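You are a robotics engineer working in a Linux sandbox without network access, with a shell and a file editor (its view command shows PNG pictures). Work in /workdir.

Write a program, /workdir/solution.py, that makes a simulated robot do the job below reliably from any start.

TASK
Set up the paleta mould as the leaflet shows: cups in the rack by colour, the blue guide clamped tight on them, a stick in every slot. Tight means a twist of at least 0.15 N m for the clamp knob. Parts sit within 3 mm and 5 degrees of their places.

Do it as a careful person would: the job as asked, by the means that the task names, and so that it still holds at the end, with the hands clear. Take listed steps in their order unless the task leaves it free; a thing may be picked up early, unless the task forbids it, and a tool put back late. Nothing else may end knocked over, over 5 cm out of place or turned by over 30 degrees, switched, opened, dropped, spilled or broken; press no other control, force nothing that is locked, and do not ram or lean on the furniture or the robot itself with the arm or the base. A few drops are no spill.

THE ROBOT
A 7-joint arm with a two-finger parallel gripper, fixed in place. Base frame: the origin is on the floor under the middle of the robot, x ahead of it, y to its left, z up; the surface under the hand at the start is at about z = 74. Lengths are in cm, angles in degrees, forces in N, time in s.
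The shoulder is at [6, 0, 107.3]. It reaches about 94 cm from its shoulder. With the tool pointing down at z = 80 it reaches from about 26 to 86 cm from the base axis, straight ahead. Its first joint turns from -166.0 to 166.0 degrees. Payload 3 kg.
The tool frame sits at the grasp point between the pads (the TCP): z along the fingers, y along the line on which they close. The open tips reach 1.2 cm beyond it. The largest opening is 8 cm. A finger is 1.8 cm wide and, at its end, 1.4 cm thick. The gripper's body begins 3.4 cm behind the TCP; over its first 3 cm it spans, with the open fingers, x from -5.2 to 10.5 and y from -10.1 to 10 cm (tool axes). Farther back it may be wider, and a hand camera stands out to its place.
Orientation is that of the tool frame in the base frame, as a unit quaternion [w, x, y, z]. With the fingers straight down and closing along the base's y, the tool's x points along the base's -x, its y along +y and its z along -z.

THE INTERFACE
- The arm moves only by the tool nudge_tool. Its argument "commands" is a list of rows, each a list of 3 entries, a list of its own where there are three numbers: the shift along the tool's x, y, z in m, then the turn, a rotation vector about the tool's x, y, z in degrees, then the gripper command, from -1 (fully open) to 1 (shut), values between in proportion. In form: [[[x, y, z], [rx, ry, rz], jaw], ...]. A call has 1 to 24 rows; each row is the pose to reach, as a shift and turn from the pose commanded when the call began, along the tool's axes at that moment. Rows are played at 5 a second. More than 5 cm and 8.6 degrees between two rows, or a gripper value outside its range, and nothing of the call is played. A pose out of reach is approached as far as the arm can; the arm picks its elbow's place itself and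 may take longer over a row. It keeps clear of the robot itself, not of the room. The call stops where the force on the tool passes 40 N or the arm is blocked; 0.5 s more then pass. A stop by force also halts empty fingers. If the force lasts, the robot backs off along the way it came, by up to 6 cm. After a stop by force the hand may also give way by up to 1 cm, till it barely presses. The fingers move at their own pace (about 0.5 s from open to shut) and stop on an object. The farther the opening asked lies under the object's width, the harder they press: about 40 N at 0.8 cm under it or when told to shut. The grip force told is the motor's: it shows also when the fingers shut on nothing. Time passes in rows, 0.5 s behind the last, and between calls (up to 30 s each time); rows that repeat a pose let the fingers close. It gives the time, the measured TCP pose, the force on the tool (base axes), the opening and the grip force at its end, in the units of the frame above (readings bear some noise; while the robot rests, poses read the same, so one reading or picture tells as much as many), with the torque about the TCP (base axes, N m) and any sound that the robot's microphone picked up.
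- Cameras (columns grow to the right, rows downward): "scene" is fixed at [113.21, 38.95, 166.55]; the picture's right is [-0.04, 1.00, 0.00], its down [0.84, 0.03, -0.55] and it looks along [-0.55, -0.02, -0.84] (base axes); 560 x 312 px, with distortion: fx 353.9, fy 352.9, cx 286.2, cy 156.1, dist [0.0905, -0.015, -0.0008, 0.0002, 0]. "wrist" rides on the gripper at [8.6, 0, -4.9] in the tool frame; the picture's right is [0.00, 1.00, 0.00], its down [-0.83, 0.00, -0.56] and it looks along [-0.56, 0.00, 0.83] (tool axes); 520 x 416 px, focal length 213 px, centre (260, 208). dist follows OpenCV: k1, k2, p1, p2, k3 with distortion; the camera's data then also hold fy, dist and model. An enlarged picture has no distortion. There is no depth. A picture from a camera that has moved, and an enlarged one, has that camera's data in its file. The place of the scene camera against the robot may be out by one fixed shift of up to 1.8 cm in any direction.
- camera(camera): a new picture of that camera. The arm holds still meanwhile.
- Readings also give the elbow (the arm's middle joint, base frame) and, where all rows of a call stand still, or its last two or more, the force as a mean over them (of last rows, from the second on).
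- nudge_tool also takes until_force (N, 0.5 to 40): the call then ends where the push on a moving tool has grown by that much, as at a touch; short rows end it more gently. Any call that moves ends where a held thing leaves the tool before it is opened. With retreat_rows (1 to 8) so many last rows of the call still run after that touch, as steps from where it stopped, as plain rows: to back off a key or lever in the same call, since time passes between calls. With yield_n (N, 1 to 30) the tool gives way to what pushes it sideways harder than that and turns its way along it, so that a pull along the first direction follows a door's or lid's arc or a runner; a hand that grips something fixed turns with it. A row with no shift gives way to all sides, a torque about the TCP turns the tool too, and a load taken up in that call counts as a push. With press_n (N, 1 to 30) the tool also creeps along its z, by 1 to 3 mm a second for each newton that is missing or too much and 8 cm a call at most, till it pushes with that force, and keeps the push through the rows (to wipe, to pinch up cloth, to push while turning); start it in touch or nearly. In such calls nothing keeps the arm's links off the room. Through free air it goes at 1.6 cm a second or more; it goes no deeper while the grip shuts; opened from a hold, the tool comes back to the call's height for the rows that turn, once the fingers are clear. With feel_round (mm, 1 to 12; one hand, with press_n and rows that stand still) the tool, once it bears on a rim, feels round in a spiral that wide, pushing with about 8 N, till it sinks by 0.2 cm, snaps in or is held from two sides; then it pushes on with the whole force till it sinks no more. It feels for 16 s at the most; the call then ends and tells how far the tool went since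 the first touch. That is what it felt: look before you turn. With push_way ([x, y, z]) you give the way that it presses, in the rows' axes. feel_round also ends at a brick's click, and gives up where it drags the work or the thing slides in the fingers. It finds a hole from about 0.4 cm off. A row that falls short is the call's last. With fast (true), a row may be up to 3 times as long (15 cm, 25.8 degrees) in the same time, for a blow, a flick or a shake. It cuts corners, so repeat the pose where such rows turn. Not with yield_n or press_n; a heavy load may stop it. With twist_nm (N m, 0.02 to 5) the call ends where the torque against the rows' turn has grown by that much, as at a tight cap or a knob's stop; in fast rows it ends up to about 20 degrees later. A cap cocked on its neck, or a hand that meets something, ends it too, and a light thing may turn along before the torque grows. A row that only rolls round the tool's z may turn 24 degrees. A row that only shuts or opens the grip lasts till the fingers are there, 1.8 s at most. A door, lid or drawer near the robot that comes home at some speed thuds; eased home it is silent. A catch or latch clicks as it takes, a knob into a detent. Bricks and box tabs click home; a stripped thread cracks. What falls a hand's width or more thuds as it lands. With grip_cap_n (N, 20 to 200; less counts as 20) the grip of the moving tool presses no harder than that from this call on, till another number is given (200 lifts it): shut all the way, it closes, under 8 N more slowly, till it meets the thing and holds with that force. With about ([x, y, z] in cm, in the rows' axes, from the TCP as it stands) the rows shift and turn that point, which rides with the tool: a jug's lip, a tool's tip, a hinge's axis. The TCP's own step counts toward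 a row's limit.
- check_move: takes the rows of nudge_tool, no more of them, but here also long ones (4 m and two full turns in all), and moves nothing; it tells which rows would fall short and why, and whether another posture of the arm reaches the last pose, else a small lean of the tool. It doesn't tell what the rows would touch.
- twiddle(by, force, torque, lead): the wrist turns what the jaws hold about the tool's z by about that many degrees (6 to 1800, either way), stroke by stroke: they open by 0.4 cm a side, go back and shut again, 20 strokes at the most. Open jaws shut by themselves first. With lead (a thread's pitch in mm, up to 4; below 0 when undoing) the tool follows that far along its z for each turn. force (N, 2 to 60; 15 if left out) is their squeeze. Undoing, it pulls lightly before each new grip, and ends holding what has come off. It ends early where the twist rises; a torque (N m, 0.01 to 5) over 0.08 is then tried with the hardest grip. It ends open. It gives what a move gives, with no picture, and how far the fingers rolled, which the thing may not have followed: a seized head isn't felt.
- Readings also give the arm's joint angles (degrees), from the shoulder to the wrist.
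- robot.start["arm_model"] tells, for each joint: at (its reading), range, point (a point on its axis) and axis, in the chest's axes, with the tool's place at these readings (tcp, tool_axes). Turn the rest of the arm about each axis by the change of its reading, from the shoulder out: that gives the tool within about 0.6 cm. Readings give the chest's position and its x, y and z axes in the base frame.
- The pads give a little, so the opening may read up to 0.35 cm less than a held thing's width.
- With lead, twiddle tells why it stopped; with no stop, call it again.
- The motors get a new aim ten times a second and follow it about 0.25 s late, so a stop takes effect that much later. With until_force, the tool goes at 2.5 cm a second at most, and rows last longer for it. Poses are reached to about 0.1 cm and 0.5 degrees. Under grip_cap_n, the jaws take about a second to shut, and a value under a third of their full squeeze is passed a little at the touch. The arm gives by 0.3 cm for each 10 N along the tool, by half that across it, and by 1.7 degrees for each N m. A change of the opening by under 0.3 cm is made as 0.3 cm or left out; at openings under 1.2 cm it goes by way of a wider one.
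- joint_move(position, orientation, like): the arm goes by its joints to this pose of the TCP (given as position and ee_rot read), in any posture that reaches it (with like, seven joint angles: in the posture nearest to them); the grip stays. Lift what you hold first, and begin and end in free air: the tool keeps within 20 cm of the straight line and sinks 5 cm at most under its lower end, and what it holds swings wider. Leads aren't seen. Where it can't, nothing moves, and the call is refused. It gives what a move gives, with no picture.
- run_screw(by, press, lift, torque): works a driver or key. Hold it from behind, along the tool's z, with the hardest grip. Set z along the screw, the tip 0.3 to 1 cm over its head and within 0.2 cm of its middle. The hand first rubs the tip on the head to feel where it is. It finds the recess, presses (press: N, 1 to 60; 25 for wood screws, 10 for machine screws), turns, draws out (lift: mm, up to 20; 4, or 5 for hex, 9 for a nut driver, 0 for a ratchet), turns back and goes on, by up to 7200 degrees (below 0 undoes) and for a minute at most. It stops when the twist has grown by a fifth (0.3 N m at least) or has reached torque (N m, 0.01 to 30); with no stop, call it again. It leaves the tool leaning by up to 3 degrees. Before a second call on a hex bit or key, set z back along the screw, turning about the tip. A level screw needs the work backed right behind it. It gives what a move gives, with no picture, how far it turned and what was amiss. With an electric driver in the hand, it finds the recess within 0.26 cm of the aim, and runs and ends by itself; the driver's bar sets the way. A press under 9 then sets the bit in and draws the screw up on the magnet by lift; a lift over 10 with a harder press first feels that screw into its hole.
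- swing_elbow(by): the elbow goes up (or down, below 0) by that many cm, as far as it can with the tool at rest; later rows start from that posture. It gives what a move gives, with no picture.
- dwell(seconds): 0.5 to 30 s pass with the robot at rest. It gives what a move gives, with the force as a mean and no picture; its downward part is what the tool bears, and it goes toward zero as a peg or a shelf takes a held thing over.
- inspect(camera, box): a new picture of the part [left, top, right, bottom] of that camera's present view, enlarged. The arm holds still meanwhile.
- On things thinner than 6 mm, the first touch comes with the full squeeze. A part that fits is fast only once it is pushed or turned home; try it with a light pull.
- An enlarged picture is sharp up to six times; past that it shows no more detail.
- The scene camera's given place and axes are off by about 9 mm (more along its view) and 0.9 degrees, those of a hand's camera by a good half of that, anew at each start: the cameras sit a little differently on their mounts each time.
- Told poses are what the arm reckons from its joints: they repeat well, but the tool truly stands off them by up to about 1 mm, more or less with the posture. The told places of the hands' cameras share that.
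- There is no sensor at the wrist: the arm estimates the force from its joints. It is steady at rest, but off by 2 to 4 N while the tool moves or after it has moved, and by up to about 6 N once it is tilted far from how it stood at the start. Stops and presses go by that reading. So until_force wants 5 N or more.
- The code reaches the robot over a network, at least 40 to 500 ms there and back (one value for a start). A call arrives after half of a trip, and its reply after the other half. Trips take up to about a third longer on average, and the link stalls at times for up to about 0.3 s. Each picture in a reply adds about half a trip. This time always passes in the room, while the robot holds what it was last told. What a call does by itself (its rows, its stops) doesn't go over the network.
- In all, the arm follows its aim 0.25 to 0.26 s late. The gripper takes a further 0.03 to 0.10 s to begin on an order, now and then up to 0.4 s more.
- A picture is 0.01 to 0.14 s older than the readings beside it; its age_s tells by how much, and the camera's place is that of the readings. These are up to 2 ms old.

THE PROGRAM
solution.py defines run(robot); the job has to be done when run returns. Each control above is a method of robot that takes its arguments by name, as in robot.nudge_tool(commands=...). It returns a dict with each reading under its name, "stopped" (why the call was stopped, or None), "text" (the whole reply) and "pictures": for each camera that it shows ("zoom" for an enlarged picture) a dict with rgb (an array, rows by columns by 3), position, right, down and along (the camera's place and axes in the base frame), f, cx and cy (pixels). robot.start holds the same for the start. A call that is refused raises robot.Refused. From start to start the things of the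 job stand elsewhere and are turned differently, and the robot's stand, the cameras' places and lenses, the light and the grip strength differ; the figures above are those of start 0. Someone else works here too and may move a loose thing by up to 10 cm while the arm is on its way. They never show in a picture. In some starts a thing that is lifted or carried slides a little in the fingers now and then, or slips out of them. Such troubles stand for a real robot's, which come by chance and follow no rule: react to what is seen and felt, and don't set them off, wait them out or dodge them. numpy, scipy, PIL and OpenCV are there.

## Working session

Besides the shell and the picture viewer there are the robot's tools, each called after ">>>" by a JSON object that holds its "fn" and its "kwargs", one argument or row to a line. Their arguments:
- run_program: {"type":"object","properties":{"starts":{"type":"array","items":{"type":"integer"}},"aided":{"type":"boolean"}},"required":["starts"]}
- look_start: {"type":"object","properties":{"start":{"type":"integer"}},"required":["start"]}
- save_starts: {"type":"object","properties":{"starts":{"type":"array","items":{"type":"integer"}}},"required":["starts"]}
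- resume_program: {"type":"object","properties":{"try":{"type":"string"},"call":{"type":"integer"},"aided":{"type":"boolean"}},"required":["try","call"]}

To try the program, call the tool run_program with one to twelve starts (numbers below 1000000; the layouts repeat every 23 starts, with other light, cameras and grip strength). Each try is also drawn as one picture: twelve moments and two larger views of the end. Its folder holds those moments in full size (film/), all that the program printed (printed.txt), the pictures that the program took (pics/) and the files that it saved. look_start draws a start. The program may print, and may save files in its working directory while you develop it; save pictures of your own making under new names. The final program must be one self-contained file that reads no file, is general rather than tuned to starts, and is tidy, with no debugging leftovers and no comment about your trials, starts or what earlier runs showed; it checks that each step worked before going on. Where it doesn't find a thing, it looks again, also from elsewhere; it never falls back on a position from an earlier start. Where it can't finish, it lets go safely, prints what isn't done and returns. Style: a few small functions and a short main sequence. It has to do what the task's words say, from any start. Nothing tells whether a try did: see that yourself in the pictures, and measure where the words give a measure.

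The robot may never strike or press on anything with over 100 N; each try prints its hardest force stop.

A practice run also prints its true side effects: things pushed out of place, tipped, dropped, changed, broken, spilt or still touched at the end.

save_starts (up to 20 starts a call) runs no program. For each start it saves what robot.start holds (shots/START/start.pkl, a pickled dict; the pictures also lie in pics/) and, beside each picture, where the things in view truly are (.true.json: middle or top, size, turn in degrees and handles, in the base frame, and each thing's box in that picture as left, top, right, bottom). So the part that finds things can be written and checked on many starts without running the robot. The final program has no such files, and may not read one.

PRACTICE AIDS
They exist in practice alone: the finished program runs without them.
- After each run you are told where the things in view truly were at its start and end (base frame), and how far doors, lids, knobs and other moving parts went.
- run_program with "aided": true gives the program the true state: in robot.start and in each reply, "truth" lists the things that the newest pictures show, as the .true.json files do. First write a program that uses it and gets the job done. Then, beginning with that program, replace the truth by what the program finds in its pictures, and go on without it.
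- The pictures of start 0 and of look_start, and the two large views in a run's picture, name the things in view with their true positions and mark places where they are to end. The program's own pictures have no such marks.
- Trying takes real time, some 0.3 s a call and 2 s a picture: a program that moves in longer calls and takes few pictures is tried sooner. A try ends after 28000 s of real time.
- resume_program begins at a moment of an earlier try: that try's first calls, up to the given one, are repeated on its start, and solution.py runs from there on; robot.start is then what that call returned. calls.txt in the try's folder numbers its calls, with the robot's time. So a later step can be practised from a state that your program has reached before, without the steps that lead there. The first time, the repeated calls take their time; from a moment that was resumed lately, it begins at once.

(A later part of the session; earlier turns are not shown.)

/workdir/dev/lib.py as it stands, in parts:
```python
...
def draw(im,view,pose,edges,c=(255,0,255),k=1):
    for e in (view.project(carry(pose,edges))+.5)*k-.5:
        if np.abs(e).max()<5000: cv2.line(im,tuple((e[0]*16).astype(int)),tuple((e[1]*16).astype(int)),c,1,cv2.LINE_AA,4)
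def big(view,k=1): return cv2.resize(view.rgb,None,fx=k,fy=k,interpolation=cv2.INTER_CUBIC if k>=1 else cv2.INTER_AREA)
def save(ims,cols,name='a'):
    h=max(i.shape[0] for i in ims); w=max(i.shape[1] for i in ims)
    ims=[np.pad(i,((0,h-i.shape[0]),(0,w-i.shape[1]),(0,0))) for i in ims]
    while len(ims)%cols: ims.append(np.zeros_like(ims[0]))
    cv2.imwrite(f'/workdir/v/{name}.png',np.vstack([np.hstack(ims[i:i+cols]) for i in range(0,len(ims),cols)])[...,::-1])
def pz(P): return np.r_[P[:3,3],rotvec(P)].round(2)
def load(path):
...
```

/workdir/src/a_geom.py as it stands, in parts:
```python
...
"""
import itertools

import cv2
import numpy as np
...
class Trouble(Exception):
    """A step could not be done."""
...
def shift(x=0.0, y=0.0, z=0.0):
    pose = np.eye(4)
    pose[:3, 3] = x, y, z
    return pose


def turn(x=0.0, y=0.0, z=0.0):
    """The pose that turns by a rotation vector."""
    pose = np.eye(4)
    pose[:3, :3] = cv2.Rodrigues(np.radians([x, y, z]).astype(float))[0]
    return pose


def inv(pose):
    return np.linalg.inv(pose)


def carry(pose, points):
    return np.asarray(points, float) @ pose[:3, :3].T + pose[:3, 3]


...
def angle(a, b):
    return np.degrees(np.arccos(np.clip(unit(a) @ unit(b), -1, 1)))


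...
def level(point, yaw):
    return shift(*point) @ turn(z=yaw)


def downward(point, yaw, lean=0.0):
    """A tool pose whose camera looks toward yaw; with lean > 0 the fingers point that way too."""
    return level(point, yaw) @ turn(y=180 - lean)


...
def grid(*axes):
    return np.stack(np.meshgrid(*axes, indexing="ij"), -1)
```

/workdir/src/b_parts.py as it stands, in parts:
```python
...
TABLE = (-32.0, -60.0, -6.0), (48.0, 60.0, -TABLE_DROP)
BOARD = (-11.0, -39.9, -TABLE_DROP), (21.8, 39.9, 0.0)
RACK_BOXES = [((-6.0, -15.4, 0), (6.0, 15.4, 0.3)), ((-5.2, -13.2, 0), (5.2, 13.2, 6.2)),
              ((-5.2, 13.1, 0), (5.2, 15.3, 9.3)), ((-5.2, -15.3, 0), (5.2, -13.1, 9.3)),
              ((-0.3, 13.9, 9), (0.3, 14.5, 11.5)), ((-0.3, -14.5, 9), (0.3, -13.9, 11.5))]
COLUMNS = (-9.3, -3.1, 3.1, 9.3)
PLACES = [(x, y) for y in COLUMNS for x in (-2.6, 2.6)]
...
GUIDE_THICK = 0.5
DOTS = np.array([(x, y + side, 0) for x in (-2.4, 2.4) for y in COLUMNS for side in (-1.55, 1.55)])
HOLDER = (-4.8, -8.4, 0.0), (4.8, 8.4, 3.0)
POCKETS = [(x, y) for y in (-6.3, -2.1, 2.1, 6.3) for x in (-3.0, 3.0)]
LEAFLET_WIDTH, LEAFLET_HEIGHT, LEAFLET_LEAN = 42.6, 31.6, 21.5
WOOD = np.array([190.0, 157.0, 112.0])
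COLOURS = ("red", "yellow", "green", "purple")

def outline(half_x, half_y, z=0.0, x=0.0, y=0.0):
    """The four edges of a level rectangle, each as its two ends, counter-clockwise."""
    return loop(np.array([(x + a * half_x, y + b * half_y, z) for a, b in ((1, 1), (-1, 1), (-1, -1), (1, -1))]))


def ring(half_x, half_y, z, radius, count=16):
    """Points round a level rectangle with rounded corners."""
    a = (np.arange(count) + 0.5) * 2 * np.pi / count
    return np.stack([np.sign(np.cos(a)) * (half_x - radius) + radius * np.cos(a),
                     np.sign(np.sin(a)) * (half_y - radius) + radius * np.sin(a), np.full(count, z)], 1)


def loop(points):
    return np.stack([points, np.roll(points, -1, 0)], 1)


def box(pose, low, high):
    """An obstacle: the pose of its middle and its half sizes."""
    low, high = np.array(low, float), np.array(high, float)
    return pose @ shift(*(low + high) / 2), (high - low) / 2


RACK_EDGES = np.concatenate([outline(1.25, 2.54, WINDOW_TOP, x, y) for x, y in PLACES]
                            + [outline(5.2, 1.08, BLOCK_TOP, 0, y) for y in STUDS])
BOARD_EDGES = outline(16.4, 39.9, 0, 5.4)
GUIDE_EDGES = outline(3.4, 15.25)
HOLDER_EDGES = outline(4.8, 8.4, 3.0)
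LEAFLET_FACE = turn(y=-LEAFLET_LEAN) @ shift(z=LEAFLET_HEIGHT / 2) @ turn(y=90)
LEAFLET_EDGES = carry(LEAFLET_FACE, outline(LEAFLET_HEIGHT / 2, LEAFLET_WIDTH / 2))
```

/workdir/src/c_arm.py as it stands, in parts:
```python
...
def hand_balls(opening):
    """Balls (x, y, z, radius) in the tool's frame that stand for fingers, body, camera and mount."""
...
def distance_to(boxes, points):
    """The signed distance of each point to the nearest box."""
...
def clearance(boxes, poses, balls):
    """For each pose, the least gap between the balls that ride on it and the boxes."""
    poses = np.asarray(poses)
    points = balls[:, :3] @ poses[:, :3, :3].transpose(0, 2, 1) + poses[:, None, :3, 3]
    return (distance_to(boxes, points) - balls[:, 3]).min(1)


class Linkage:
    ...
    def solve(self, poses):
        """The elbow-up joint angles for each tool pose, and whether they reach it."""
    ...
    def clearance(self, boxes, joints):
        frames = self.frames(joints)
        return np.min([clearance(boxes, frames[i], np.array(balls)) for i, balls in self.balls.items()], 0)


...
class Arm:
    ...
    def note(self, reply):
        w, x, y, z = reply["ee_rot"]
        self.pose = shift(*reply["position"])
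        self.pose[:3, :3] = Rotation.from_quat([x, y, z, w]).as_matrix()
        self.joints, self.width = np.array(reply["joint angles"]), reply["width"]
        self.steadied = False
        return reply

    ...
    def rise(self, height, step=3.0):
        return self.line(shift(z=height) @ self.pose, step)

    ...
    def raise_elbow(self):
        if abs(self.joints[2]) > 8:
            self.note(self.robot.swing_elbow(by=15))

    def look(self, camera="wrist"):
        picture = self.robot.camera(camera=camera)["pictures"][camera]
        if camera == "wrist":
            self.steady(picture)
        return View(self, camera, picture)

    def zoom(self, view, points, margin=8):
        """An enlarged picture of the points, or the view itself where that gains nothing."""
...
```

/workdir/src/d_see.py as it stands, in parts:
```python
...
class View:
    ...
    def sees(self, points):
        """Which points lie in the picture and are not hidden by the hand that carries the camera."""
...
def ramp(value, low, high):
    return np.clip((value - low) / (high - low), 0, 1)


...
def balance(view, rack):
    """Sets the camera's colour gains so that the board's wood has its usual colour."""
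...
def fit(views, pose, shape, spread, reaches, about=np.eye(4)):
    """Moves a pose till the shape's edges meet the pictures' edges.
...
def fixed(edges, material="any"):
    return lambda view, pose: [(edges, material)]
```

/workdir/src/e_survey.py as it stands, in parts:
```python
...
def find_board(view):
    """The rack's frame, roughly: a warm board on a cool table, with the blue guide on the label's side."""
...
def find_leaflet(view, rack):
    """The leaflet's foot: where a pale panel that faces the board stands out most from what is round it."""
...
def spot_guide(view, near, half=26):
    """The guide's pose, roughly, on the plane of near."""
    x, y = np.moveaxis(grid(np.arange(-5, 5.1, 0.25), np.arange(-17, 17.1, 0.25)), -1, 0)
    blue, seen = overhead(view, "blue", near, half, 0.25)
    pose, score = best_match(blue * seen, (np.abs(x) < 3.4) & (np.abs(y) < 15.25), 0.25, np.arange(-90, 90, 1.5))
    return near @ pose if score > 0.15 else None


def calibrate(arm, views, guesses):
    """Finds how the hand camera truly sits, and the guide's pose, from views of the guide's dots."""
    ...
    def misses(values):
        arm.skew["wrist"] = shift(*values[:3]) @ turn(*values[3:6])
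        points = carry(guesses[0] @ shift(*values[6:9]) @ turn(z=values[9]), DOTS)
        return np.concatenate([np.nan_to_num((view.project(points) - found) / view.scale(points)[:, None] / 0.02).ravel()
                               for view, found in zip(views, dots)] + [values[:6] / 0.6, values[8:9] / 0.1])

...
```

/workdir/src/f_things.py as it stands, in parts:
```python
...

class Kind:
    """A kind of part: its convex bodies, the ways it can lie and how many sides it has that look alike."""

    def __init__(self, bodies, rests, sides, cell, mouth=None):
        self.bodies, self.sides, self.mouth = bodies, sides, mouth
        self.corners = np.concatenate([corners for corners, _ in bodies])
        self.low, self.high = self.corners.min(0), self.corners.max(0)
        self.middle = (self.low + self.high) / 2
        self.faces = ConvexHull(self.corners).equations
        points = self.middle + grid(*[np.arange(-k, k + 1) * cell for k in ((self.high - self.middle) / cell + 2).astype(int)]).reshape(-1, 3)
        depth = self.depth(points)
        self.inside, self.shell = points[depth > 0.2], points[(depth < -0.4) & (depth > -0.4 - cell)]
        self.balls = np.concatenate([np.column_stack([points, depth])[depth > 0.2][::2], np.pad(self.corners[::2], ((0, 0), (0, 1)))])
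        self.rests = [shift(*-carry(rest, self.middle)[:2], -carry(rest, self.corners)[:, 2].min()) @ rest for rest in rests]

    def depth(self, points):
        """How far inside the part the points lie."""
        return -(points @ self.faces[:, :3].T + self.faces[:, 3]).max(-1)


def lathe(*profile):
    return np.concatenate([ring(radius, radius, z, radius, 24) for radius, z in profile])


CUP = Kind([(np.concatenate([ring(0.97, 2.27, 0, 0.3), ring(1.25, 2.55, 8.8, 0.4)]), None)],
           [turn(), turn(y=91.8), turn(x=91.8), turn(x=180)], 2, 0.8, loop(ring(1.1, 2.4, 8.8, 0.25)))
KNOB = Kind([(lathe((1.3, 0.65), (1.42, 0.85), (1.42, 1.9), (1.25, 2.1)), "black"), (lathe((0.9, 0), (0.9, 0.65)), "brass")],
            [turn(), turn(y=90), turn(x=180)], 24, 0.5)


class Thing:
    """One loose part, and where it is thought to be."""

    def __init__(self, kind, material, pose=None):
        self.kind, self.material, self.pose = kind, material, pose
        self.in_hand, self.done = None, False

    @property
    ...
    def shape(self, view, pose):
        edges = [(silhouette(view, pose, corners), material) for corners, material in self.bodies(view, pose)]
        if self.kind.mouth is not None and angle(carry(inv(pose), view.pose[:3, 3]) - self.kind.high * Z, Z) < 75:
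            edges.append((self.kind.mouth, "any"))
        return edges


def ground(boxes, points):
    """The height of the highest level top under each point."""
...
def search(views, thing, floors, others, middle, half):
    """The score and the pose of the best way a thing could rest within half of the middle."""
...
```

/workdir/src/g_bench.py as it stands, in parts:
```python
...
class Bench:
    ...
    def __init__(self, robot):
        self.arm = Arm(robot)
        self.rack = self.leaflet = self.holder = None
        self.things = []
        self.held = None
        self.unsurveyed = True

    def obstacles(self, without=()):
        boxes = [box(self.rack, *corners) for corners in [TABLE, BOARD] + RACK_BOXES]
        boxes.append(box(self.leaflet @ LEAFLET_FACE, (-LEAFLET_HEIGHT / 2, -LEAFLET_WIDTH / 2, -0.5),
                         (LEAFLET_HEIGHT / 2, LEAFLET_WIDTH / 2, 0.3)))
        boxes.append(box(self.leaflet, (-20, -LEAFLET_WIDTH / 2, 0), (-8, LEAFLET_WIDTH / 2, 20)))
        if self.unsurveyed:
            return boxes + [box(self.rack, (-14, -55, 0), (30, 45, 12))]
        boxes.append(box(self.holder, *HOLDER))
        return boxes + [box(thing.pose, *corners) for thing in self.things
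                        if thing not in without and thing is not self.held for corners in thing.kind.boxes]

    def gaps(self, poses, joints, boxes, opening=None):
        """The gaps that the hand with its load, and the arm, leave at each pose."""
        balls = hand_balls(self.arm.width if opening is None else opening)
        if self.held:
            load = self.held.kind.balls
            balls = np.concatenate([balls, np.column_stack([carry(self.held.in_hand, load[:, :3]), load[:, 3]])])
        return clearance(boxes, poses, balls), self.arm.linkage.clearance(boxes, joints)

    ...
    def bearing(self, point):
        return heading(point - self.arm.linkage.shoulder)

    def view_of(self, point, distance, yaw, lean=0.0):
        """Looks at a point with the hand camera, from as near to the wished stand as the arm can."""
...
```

```bash
cd /workdir && python3 - <<'E'
s=open('src/f_things.py').read()
s=s.replace('''    def __init__(self, bodies, rests, sides, cell, mouth=None):
        self.bodies, self.sides, self.mouth = bodies, sides, mouth
''','''    def __init__(self, bodies, rests, sides, cell, marks=None):
        self.bodies, self.sides, self.marks = bodies, sides, marks
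        self.boxes = [(corners.min(0), corners.max(0)) for corners, _ in bodies]
        self.holds = []
''')
s=s.replace('''.max(-1)


def lathe''','''.max(-1)

    def add_holds(self, yaw, width, heights, tilts, backs, cost=0.0):
        """Ways to grip across a width: tilted from the part's axis, and drawn back toward the fingertips."""
        hand = hand_balls(width + 2 * MARGIN)
        for height, tilt, back in itertools.product(heights, tilts, backs):
            for tilt in {tilt, -tilt}:
                pose = downward((0, 0, height), yaw, tilt) @ shift(z=-back)
                bite = max(self.depth(carry(pose, (0, 0, z))) - 0.4 * z for z in (0.2, 0.6, 1.0))
                if bite > 0 and clearance([box(np.eye(4), *corners) for corners in self.boxes], [pose], hand)[0] > 0.25:
                    self.holds.append(Hold(pose, width, cost + 0.2 * back + ramp(bite, 0.6, 0)))


def lathe''')
s=s.replace('''class Kind:''','''Hold = namedtuple("Hold", "pose width cost")


class Kind:''')
s=s.replace('''            [turn(), turn(y=90), turn(x=180)], 24, 0.5)
''','''            [turn(), turn(y=90), turn(x=180)], 24, 0.5)
GUIDE = Kind([(ring(3.4, 15.3, z, 0.05) if z is None else np.concatenate([outline(3.4, 15.3, z)[:, 0] for z in (-GUIDE_THICK, 0)]), None) for z in (0,)]
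             + [(np.concatenate([ring(0.55, 2.0, z, 0.2) for z in (0, 2.2)]), None)],
             [turn()], 2, 1.0, np.concatenate([loop(ring(0.375, 0.375, 0, 0.375, 8) + dot) for dot in DOTS]))
CUP.add_holds(90, 2.5, (7.8, 7.2), (0, 12, 24, 35, 45, 55, 65), (0, 0.6))
CUP.add_holds(0, 5.1, (7.8, 7.2), (0, 12, 24, 35, 45, 55, 65), (0, 0.6), 0.2)
CUP.add_holds(90, 2.4, (2.0, 4.4, 6.5), (60, 75, 90, 105, 120, 135), (0.6, 1.5, 2.1), 0.2)
CUP.add_holds(0, 4.9, (2.0, 4.4, 6.5), (60, 75, 90, 105, 120, 135), (0.3, 0.7), 0.2)
KNOB.add_holds(0, 2.9, (1.4,), (0, 15, 28, 40, 48, 62, 75, 90, 105, 118, 132, 140, 152, 180), (0.15, 0.6, 1.0))
''')
s=s.replace("self.kind.mouth is not None and angle(carry(inv(pose), view.pose[:3, 3]) - self.kind.high * Z, Z) < 75","self.kind.marks is not None and angle(carry(inv(pose), view.pose[:3, 3]) - self.kind.marks[0, 0], Z) < 75").replace("self.kind.mouth","self.kind.marks")
s=s.replace("self.in_hand, self.done = None, False","self.in_hand, self.sure, self.done = None, False, False")
open('src/f_things.py','w').write(s)
s=open('src/a_geom.py').read()
s=s.replace("import itertools\n","import itertools\nfrom collections import namedtuple\n")
open('src/a_geom.py','w').write(s)
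s=open('src/b_parts.py').read()
s=s.replace('COLOURS = (','MARGIN = 0.65\nCUP_SEAT = 0.5\nCOLOURS = (')
open('src/b_parts.py','w').write(s)
s=open('src/c_arm.py').read()
s=s.replace("abs(self.joints[2]) > 8","abs(self.joints[2]) > 20")
open('src/c_arm.py','w').write(s)
s=open('src/g_bench.py').read()
a=s.index('    def obstacles'); b=s.index('    def gaps')
s=s[:a]+'''    def fixtures(self):
        boxes = [box(self.rack, *corners) for corners in [TABLE, BOARD] + RACK_BOXES + SUPPORTS]
        boxes.append(box(self.leaflet @ LEAFLET_FACE, (-LEAFLET_HEIGHT / 2, -LEAFLET_WIDTH / 2, -0.5),
                         (LEAFLET_HEIGHT / 2, LEAFLET_WIDTH / 2, 0.3)))
        boxes.append(box(self.leaflet, (-20, -LEAFLET_WIDTH / 2, 0), (-8, LEAFLET_WIDTH / 2, 20)))
        return boxes + [box(self.holder, *HOLDER)]

    def obstacles(self, without=None):
        unknown = [box(self.rack, (-14, -55, 0), (30, 45, 12))] if self.unsurveyed else []
        return self.fixtures() + unknown + [box(thing.pose, *corners) for thing in self.things for corners in thing.kind.boxes
                                            if thing.pose is not None and thing not in (without, self.held)]

'''+s[b:]
open('src/g_bench.py','w').write(s)
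s=open('src/b_parts.py').read()
s=s.replace('COLUMNS = ','SUPPORTS = [((10.0, y - 0.6, 0), (18.0, y + 0.6, 1.5)) for y in (-9.5, 9.5)]\nCOLUMNS = ',1)
open('src/b_parts.py','w').write(s)
E
cat > dev/o3.py <<'E'
exec(open('/workdir/dev/lib.py').read())
print(len(CUP.holds),len(KNOB.holds),len(CUP.inside),len(CUP.shell),len(CUP.balls),len(KNOB.balls),len(GUIDE.balls))
ims=[]
for n in (2,7,8,9):
    L=load(f'/workdir/runs/009_start{n}/log.pkl'); arm=L['arm']
    vs=L['views']+L['over']
    g=calibrate(L['arm'],vs,[L['guide']]*len(vs)); rack=g@shift(-14,0,-2)
    h,sh=fit(L['over'][3:]+L['racks'],rack@shift(2.35,29.8),fixed(HOLDER_EDGES),(1,1,0.3,0,0,2),(0.8,0.4,0.2))
    print('holder',pz(inv(rack)@h),sh)
    sc=L['scene']; r0=find_board(sc[0]); lf=find_leaflet(sc[0],r0)
    arm.skew['scene']=inv(sc[0].told)@rack@inv(r0)@sc[0].told
    lf=rack@inv(r0)@lf
    sh=lambda v,p:[(BOARD_EDGES,'warm'),(RACK_EDGES,'any'),(carry(shift(14,0,2),GUIDE_EDGES),'any')]
    r1,s=fit(sc[:2],rack,sh,(2,2,3,1,1,1),(1.5,1,0.5,0.3,0.2))
    arm.skew['scene']=inv(sc[0].told)@rack@inv(r1)@sc[0].pose
    print('scene',pz(inv(rack)@r1),s,pz(arm.skew['scene']))
    lf2,s=fit([sc[2]]+L['over'][:3],lf,fixed(LEAFLET_EDGES),(2,2,0,0,0,4),(2,1,0.5))
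    print('leaf',pz(inv(rack)@lf),pz(inv(rack)@lf2),s)
    if n in (2,8):
      for v in (sc[1],sc[2],L['over'][1],L['over'][3],L['over'][0],L['racks'][3]):
        im=big(v); draw(im,v,lf2,LEAFLET_EDGES); draw(im,v,h,HOLDER_EDGES); draw(im,v,rack,RACK_EDGES)
        for lo,hi in SUPPORTS: draw(im,v,rack,outline((hi[0]-lo[0])/2,(hi[1]-lo[1])/2,hi[2],14,(lo[1]+hi[1])/2),(0,255,0))
        ims.append(im)
save(ims,3)
E
python3 dev/o3.py
```

```text
261 81 155 427 94 98 150
holder [ 2.51 29.71 -0.06  0.    0.   -0.09] 0.8005871
scene [-0.19  0.11  0.08 -0.06 -0.81  0.16] 0.7523371 [ 0.01  0.7   0.34  0.45 -0.69  0.28]
leaf [-16.  -27.3  -1.2   0.    0.    2. ] [-16.07 -27.73  -1.2    0.     0.     0.52] 0.62039816
holder [ 2.5  29.7  -0.06  0.    0.    0.01] 0.79282683
scene [-0.86  0.19  0.27 -0.48  1.17  0.37] 0.6545192 [-1.04 -1.03  0.91 -0.6   0.76 -0.83]
leaf [-17.4 -30.8  -1.2   0.    0.    2. ] [-17.36 -31.4   -1.2    0.     0.     3.23] 0.24052268
holder [ 2.53 29.68 -0.06  0.    0.   -0.06] 0.77332413
scene [-0.94  0.48 -0.96 -0.56 -0.03  0.32] 0.7430133 [ 0.7  -0.65  0.25  0.4   0.55 -0.06]
leaf [-13.9 -19.6  -1.2   0.    0.    8. ] [-13.47 -20.32  -1.2    0.     0.     6.88] 0.24641351
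holder [ 2.51 29.69 -0.06  0.    0.   -0.08] 0.70119345
scene [-0.34  0.05  0.83 -0.03  0.49  0.21] 0.7254535 [ 0.99 -0.52  1.22 -0.16  0.13 -0.58]
leaf [-16.7 -26.6  -1.2   0.    0.   -2. ] [-15.87 -27.01  -1.2    0.     0.    -2.01] 0.5572931
```

View /workdir/v/a.png

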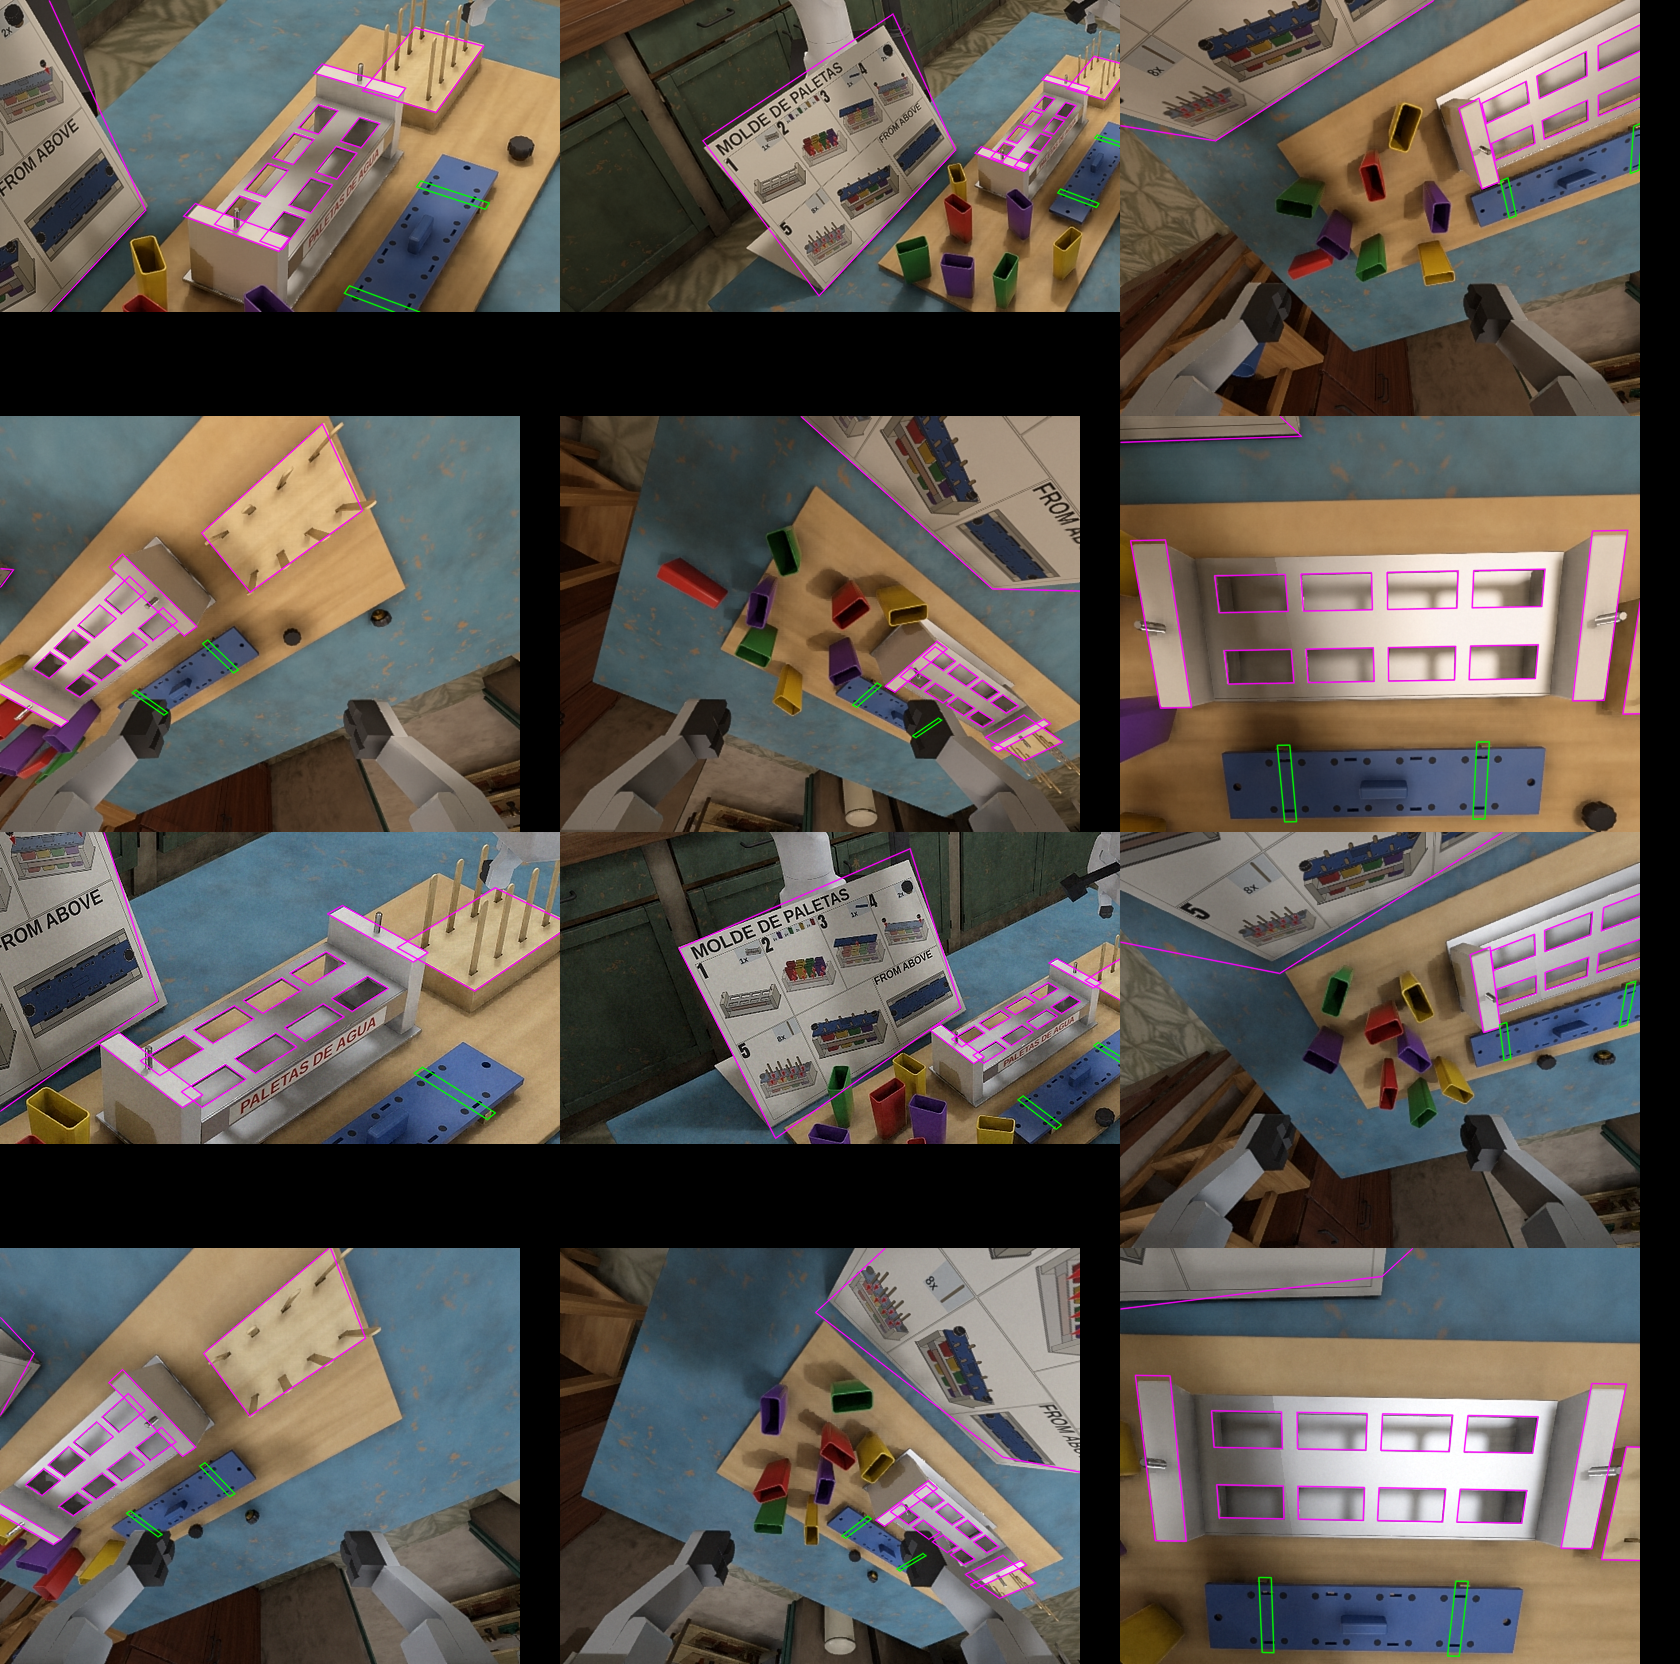

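```bash
cd /workdir && sed -i 's/LEAFLET_WIDTH, LEAFLET_HEIGHT, LEAFLET_LEAN = .*/LEAFLET_WIDTH, LEAFLET_HEIGHT, LEAFLET_LEAN = 42.0, 29.9, 20.0/; s/outline(5.2, 1.08, BLOCK_TOP/outline(5.0, 1.08, BLOCK_TOP/' src/b_parts.py && sed -i 's/(2,2,0,0,0,4),(2,1,0.5)/(2,2,0.5,0,2,4),(3,2,2,1,0.5)/' dev/o3.py && python3 dev/o3.py | grep leaf; python3 -c "
import cv2; a=cv2.imread('/workdir/v/a.png'); cv2.imwrite('/workdir/v/b.png',a[832:,:])"
```

```text
leaf [-16.  -28.   -1.2   0.    0.    2. ] [-16.02 -27.23  -0.93   0.15  -8.56   0.52] 0.8392841
leaf [-17.4 -31.5  -1.2   0.    0.   -0. ] [-17.43 -31.6   -2.11  -0.    -3.13   1.48] 0.42562127
leaf [-14.6 -20.3  -1.2   0.    0.    4. ] [-13.66 -20.2   -0.56   0.35  -9.88   1.86] 0.9261351
leaf [-16.7 -27.3  -1.2   0.    0.   -2. ] [-15.73 -26.92  -0.62  -0.17  -9.83  -1.84] 0.9658732
```

View /workdir/v/b.png

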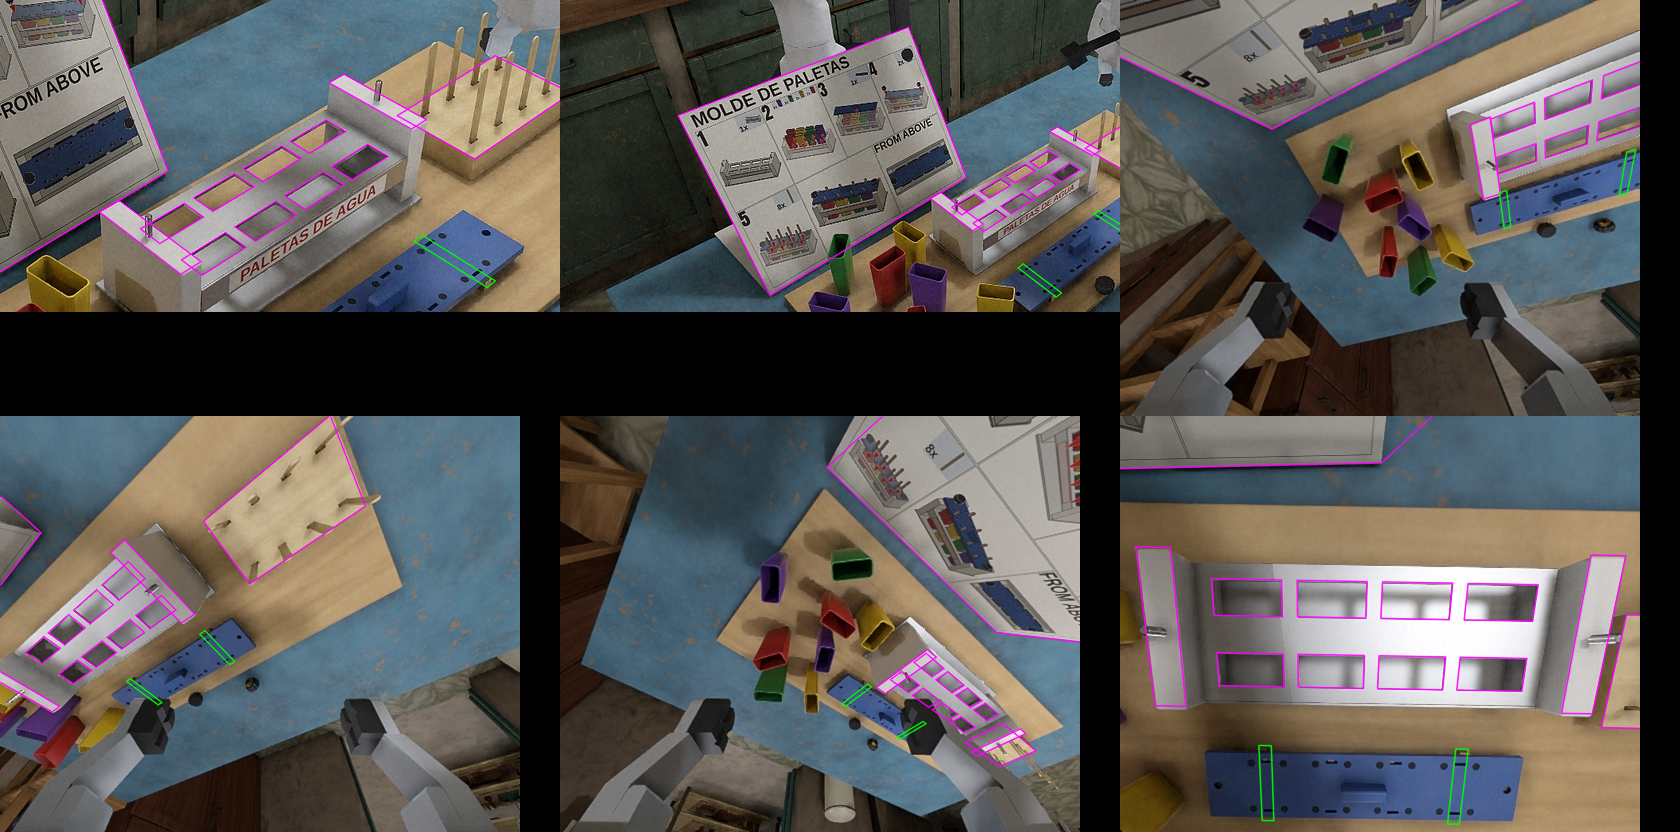

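```bash
cd /workdir && sed -i 's/= 42.0, 29.9, 20.0/= 42.0, 29.9, 30.0/; s/^LEAFLET_FACE = /LEAFLET_FACE = shift(z=0.6) @ /' src/b_parts.py && python3 - <<'E'
s=open('src/g_bench.py').read()
s=s.replace("boxes.append(box(self.leaflet, (-20, -LEAFLET_WIDTH / 2, 0), (-8, LEAFLET_WIDTH / 2, 20)))","boxes.append(box(self.leaflet, (-22, -LEAFLET_WIDTH / 2, 0), (-12, LEAFLET_WIDTH / 2, 20)))")
s=s.replace("        self.things = []\n","        self.things, self.views = [], []\n")
open('src/g_bench.py','w').write(s)
s=open('src/e_survey.py').read()
s=s.replace("values[8:9] / 0.1]","values[8:9] / 0.03]")
open('src/e_survey.py','w').write(s)
E
cat > src/h_find.py <<'E'


# ---------------------------------------------------------------- finding everything

RACK_VIEWS = [((8, 0, 3), 28, 0, 0), ((8, -7, 3), 26, 60, 0), ((8, 7, 3), 26, -60, 0), ((6, 0, 3), 30, 0, -22)]
WIDE_VIEWS = [((14, 20, 0), 34, -50, -5), ((14, 16, 0), 34, 50, -5),
              ((5, -28, 3), 34, 65, -5), ((5, -32, 3), 34, 0, -12), ((5, -34, 3), 34, -65, -5)]
FAR_VIEWS = [((x, y, 0), 40, yaw, -8) for x, y in ((15, -45), (20, -5), (15, 40), (-12, 25)) for yaw in (-45, 45)]


def tour(bench, stands):
    for point, distance, yaw, lean in stands:
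        yield bench.view_of(carry(bench.rack, point), distance, yaw, lean)


def first_look(bench):
    """Places the board and the leaflet roughly, by the scene camera."""
    arm = bench.arm
    for height in (116, 128):
        arm.rise(max(height - arm.pose[2, 3], 1))
        scene = arm.look("scene")
        bench.rack = find_board(scene)
        bench.leaflet = None if bench.rack is None else find_leaflet(scene, bench.rack)
        if bench.leaflet is not None:
            bench.holder = bench.rack @ shift(*HOLDER_PLACE)
            return scene
    raise Trouble("the board and the leaflet were not found")


def measure_fixtures(bench, scene):
    """Calibrates both cameras and measures rack, holder and leaflet; gives the guide's pose."""
    arm, rough = bench.arm, bench.rack
    guide, dotted, guesses, close, wide = rough @ shift(*GUIDE_PLACE), [], [], [], []
    for view in tour(bench, RACK_VIEWS + WIDE_VIEWS):
        if not wide:
            balance(view, rough)
        wide.append(view)
        guess = spot_guide(view, guide) if view.sees(carry(guide, DOTS)).mean() > 0.9 else None
        if guess is not None:
            dotted.append(arm.zoom(view, carry(guess, DOTS), 12))
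            guesses.append(guess)
        if len(close) < len(RACK_VIEWS):
            close.append(arm.zoom(view, carry(rough, RACK_EDGES), 20))
    guide = calibrate(arm, dotted, guesses)
    if guide is None:
        return None
    bench.rack, share = fit(close, guide @ inv(shift(*GUIDE_PLACE)), fixed(RACK_EDGES), (1, 1, 0, 0, 0, 1), (0.6, 0.3, 0.15, 0.1))
    if share < 0.45:
        bench.rack = rough
        return None
    arm.skew["scene"] = inv(scene.told) @ bench.rack @ inv(rough) @ scene.pose
    leaflet = bench.rack @ inv(rough) @ bench.leaflet
    align_scene(bench)
    bench.leaflet = fit([scene] + wide[-3:], leaflet, fixed(LEAFLET_EDGES), (2, 2, 0, 0, 0, 4), (2.5, 1.5, 0.8, 0.4))[0]
    bench.holder = fit(wide, bench.rack @ shift(*HOLDER_PLACE), fixed(HOLDER_EDGES), (1, 1, 0, 0, 0, 2), (0.8, 0.4, 0.2))[0]
    bench.views = wide
    bench.log.update(dotted=dotted, close=close, wide=wide, scene=[scene], guide=guide, share=share)
    return guide


def align_scene(bench):
    """Corrects the scene camera's place by the board and the rack."""
    scene = bench.arm.look("scene")
    views = [scene, bench.arm.zoom(scene, carry(bench.rack, RACK_EDGES), 20)]
    seen, _ = fit(views, bench.rack, lambda view, pose: [(BOARD_EDGES, "warm"), (RACK_EDGES, "any")],
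                  (2, 2, 3, 1, 1, 1), (1.5, 1, 0.5, 0.3, 0.2))
    bench.arm.skew["scene"] = inv(scene.told) @ bench.rack @ inv(seen) @ scene.pose


def seek(bench, thing, views, middle, half):
    """Puts a thing where the views show it best, if they do."""
    thing.pose = None
    floors = [box(bench.rack, *corners) for corners in (TABLE, BOARD, RACK_BOXES[1])] + [box(bench.holder, *HOLDER)]
    floors += [box(other.pose, *GUIDE.boxes[0]) for other in bench.things if other.kind is GUIDE and other.pose is not None]
    score, pose = search(views, thing, floors, bench.obstacles()[2:], middle, half)
    note('seek', thing.material, score, None if pose is None else pz(inv(bench.rack) @ pose), [round(f[0], 2) for f in thing.fits])
    if score > thing.kind.least:
        thing.pose = pose
    return thing.pose is not None


def locate(bench, thing):
    """Finds a thing from close by: where it was last, else anywhere on the table."""
    arm = bench.arm
    for stands in (None, RACK_VIEWS[1:3] + WIDE_VIEWS, FAR_VIEWS):
        if stands and not seek(bench, thing, list(tour(bench, stands)) + [arm.look("scene")], carry(bench.rack, (8, 0, 0)), 62):
            continue
        for _ in range(2 if thing.pose is not None else 0):
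            middle, around = thing.middle, thing.middle + 1.25 * (carry(thing.pose, thing.kind.corners) - thing.middle)
            wide, close = [], []
            for yaw, lean in ((-55, 0), (0, -25), (55, 0)):
                wide.append(bench.view_of(middle, 22, yaw, lean))
                close.append(arm.zoom(wide[-1], around, 12))
            bench.log.setdefault('located', []).extend(close)
            if seek(bench, thing, close, middle, 7) and np.linalg.norm(thing.middle - middle) < 1.5:
                thing.sure = True
                return
            if not seek(bench, thing, wide, middle, 20):
                break
    raise Trouble(f"a {thing.name} was not found")


def survey(bench):
    """Finds the fixtures and lists the loose parts."""
    scene = first_look(bench)
    guide = measure_fixtures(bench, scene)
    if guide is None:
        guide = measure_fixtures(bench, scene)
    if guide is None:
        raise Trouble("the guide and the rack were not found")
    bench.things = [Thing(GUIDE, "blue", guide)] + [Thing(STICK, "any", bench.holder @ shift(x, y)) for x, y in POCKETS]
    for kind, material in [(CUP, colour) for colour in 2 * COLOURS] + 2 * [(KNOB, "knob")]:
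        thing = Thing(kind, material)
        bench.things.append(thing)
        if not (seek(bench, thing, bench.views[-3:] if kind is CUP else bench.views[:-3], carry(bench.rack, kind.home), 32)):
            locate(bench, thing)
        thing.sure = thing.sure or kind is CUP and thing.pose[2, 2] > 0.9
    bench.unsurveyed = False
E
cat > src/i_plan.py <<'E'


# ---------------------------------------------------------------- choosing holds

def strain(bench, tools, opening, boxes):
    """What it costs to put the tool at each pose from above; infinite where the arm can't, or would touch."""
    costs = np.full(len(tools), np.inf)
    live = np.flatnonzero((tools[:, 2, 2] < -0.4) & (np.abs(tools[:, 2, 1]) < 0.15))
    if not len(live):
        return costs
    boxes = [one for one in boxes if distance_to([one], tools[live, :3, 3]).min() < 45]
    near = [one for one in boxes if distance_to([one], tools[live, :3, 3]).min() < 20]
    gap = clearance(near, tools[live], hand_balls(opening))
    live, gap = live[gap > 0.12], gap[gap > 0.12]
    if len(live):
        joints, reached = bench.arm.linkage.solve(tools[live])
        room = bench.arm.linkage.clearance(boxes, joints)
        cost = (2 * np.exp(-gap / 0.3) + 2 * np.exp(-room / 1.5) + 2 * (1 + tools[live, 2, 2]) + 0.5 * ramp(joints[:, 3], 55, 31)
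                + 0.1 * np.abs(joints[:, 6] + 20) / 180)
        costs[live] = np.where(reached & (room > 1), cost, np.inf)
    return costs


def hold_costs(bench, thing, poses, holds, boxes):
    """For each pose of a thing and each hold, the least cost and the tool's pose, over the thing's like sides."""
    sides = np.array([turn(z=360 * k / thing.kind.sides) for k in range(thing.kind.sides)])
    tools = np.asarray(poses)[:, None, None] @ sides @ np.array([hold.pose for hold in holds])[:, None]
    costs, widths = np.empty(tools.shape[:3]), np.array([hold.width for hold in holds])
    for width in set(widths):
        some = tools[:, widths == width]
        costs[:, widths == width] = strain(bench, some.reshape(-1, 4, 4), width + 2 * MARGIN, boxes).reshape(some.shape[:3])
    best = costs.argmin(2)[..., None, None, None]
    return costs.min(2) + [hold.cost for hold in holds], np.take_along_axis(tools, best, 2)[:, :, 0]


def free_spot(bench, thing):
    """The middle of the emptiest level patch within easy reach."""
    boxes = bench.obstacles(thing)
    points = carry(bench.rack, grid(np.arange(-20, 30, 2.0), np.arange(-50, 50, 2.0), [0.0]).reshape(-1, 3))
    heights = ground(boxes, points[:, None] + ring(6, 6, 0, 6, 8))
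    points[:, 2] = heights[:, 0]
    reach = np.linalg.norm((points - bench.arm.linkage.shoulder)[:, :2], axis=1)
    merit = np.minimum(distance_to(boxes[2:], points + 5 * Z), 18) - 0.5 * np.maximum(np.abs(reach - 62) - 6, 0)
    merit -= 0.02 * np.linalg.norm(points - thing.middle, axis=1)
    return points[np.where((np.ptp(heights, axis=1) < 0.1) & (heights[:, 0] > 0), merit, -99).argmax()]


def plan(bench, thing, goal, tolerance=3.0):
    """The hold and tool pose to pick a thing with, and where to put it: the goal, or a stop for a new hold."""
    boxes, holds = bench.obstacles(thing), thing.kind.holds
    (here, there), (tools, _) = hold_costs(bench, thing, [thing.pose, goal], holds, boxes)
    there[[not thing.kind.fitting(hold) for hold in holds]] = np.inf
    best, stop, total = (here + there).argmin(), goal, (here + there).min()
    if total > tolerance and np.isfinite(here).any():
        spot = free_spot(bench, thing)
        stops = [level(spot, bench.bearing(spot) + yaw) @ rest for rest in thing.kind.stops
                 for yaw in np.arange(0, 360 / thing.kind.sides if abs(rest[2, 2]) > 0.8 else 360, 45)]
        costs, onward = hold_costs(bench, thing, stops, holds, boxes)[0], there
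        costs += [[thing.kind.leaning(pose)] for pose in stops]
        for _ in range(4):
            via = costs + thing.kind.onward(bench, thing, stops, costs, onward)[:, None] + 2
            onward = np.minimum(there, via.min(0))
        if (here + via.min(0)).min() < total:
            best = (here + via.min(0)).argmin()
            stop, total = stops[via[:, best].argmin()], (here + via.min(0)).min()
    return (holds[best], tools[best], stop, total) if np.isfinite(total) else None
E
```

```text
(no output)
```

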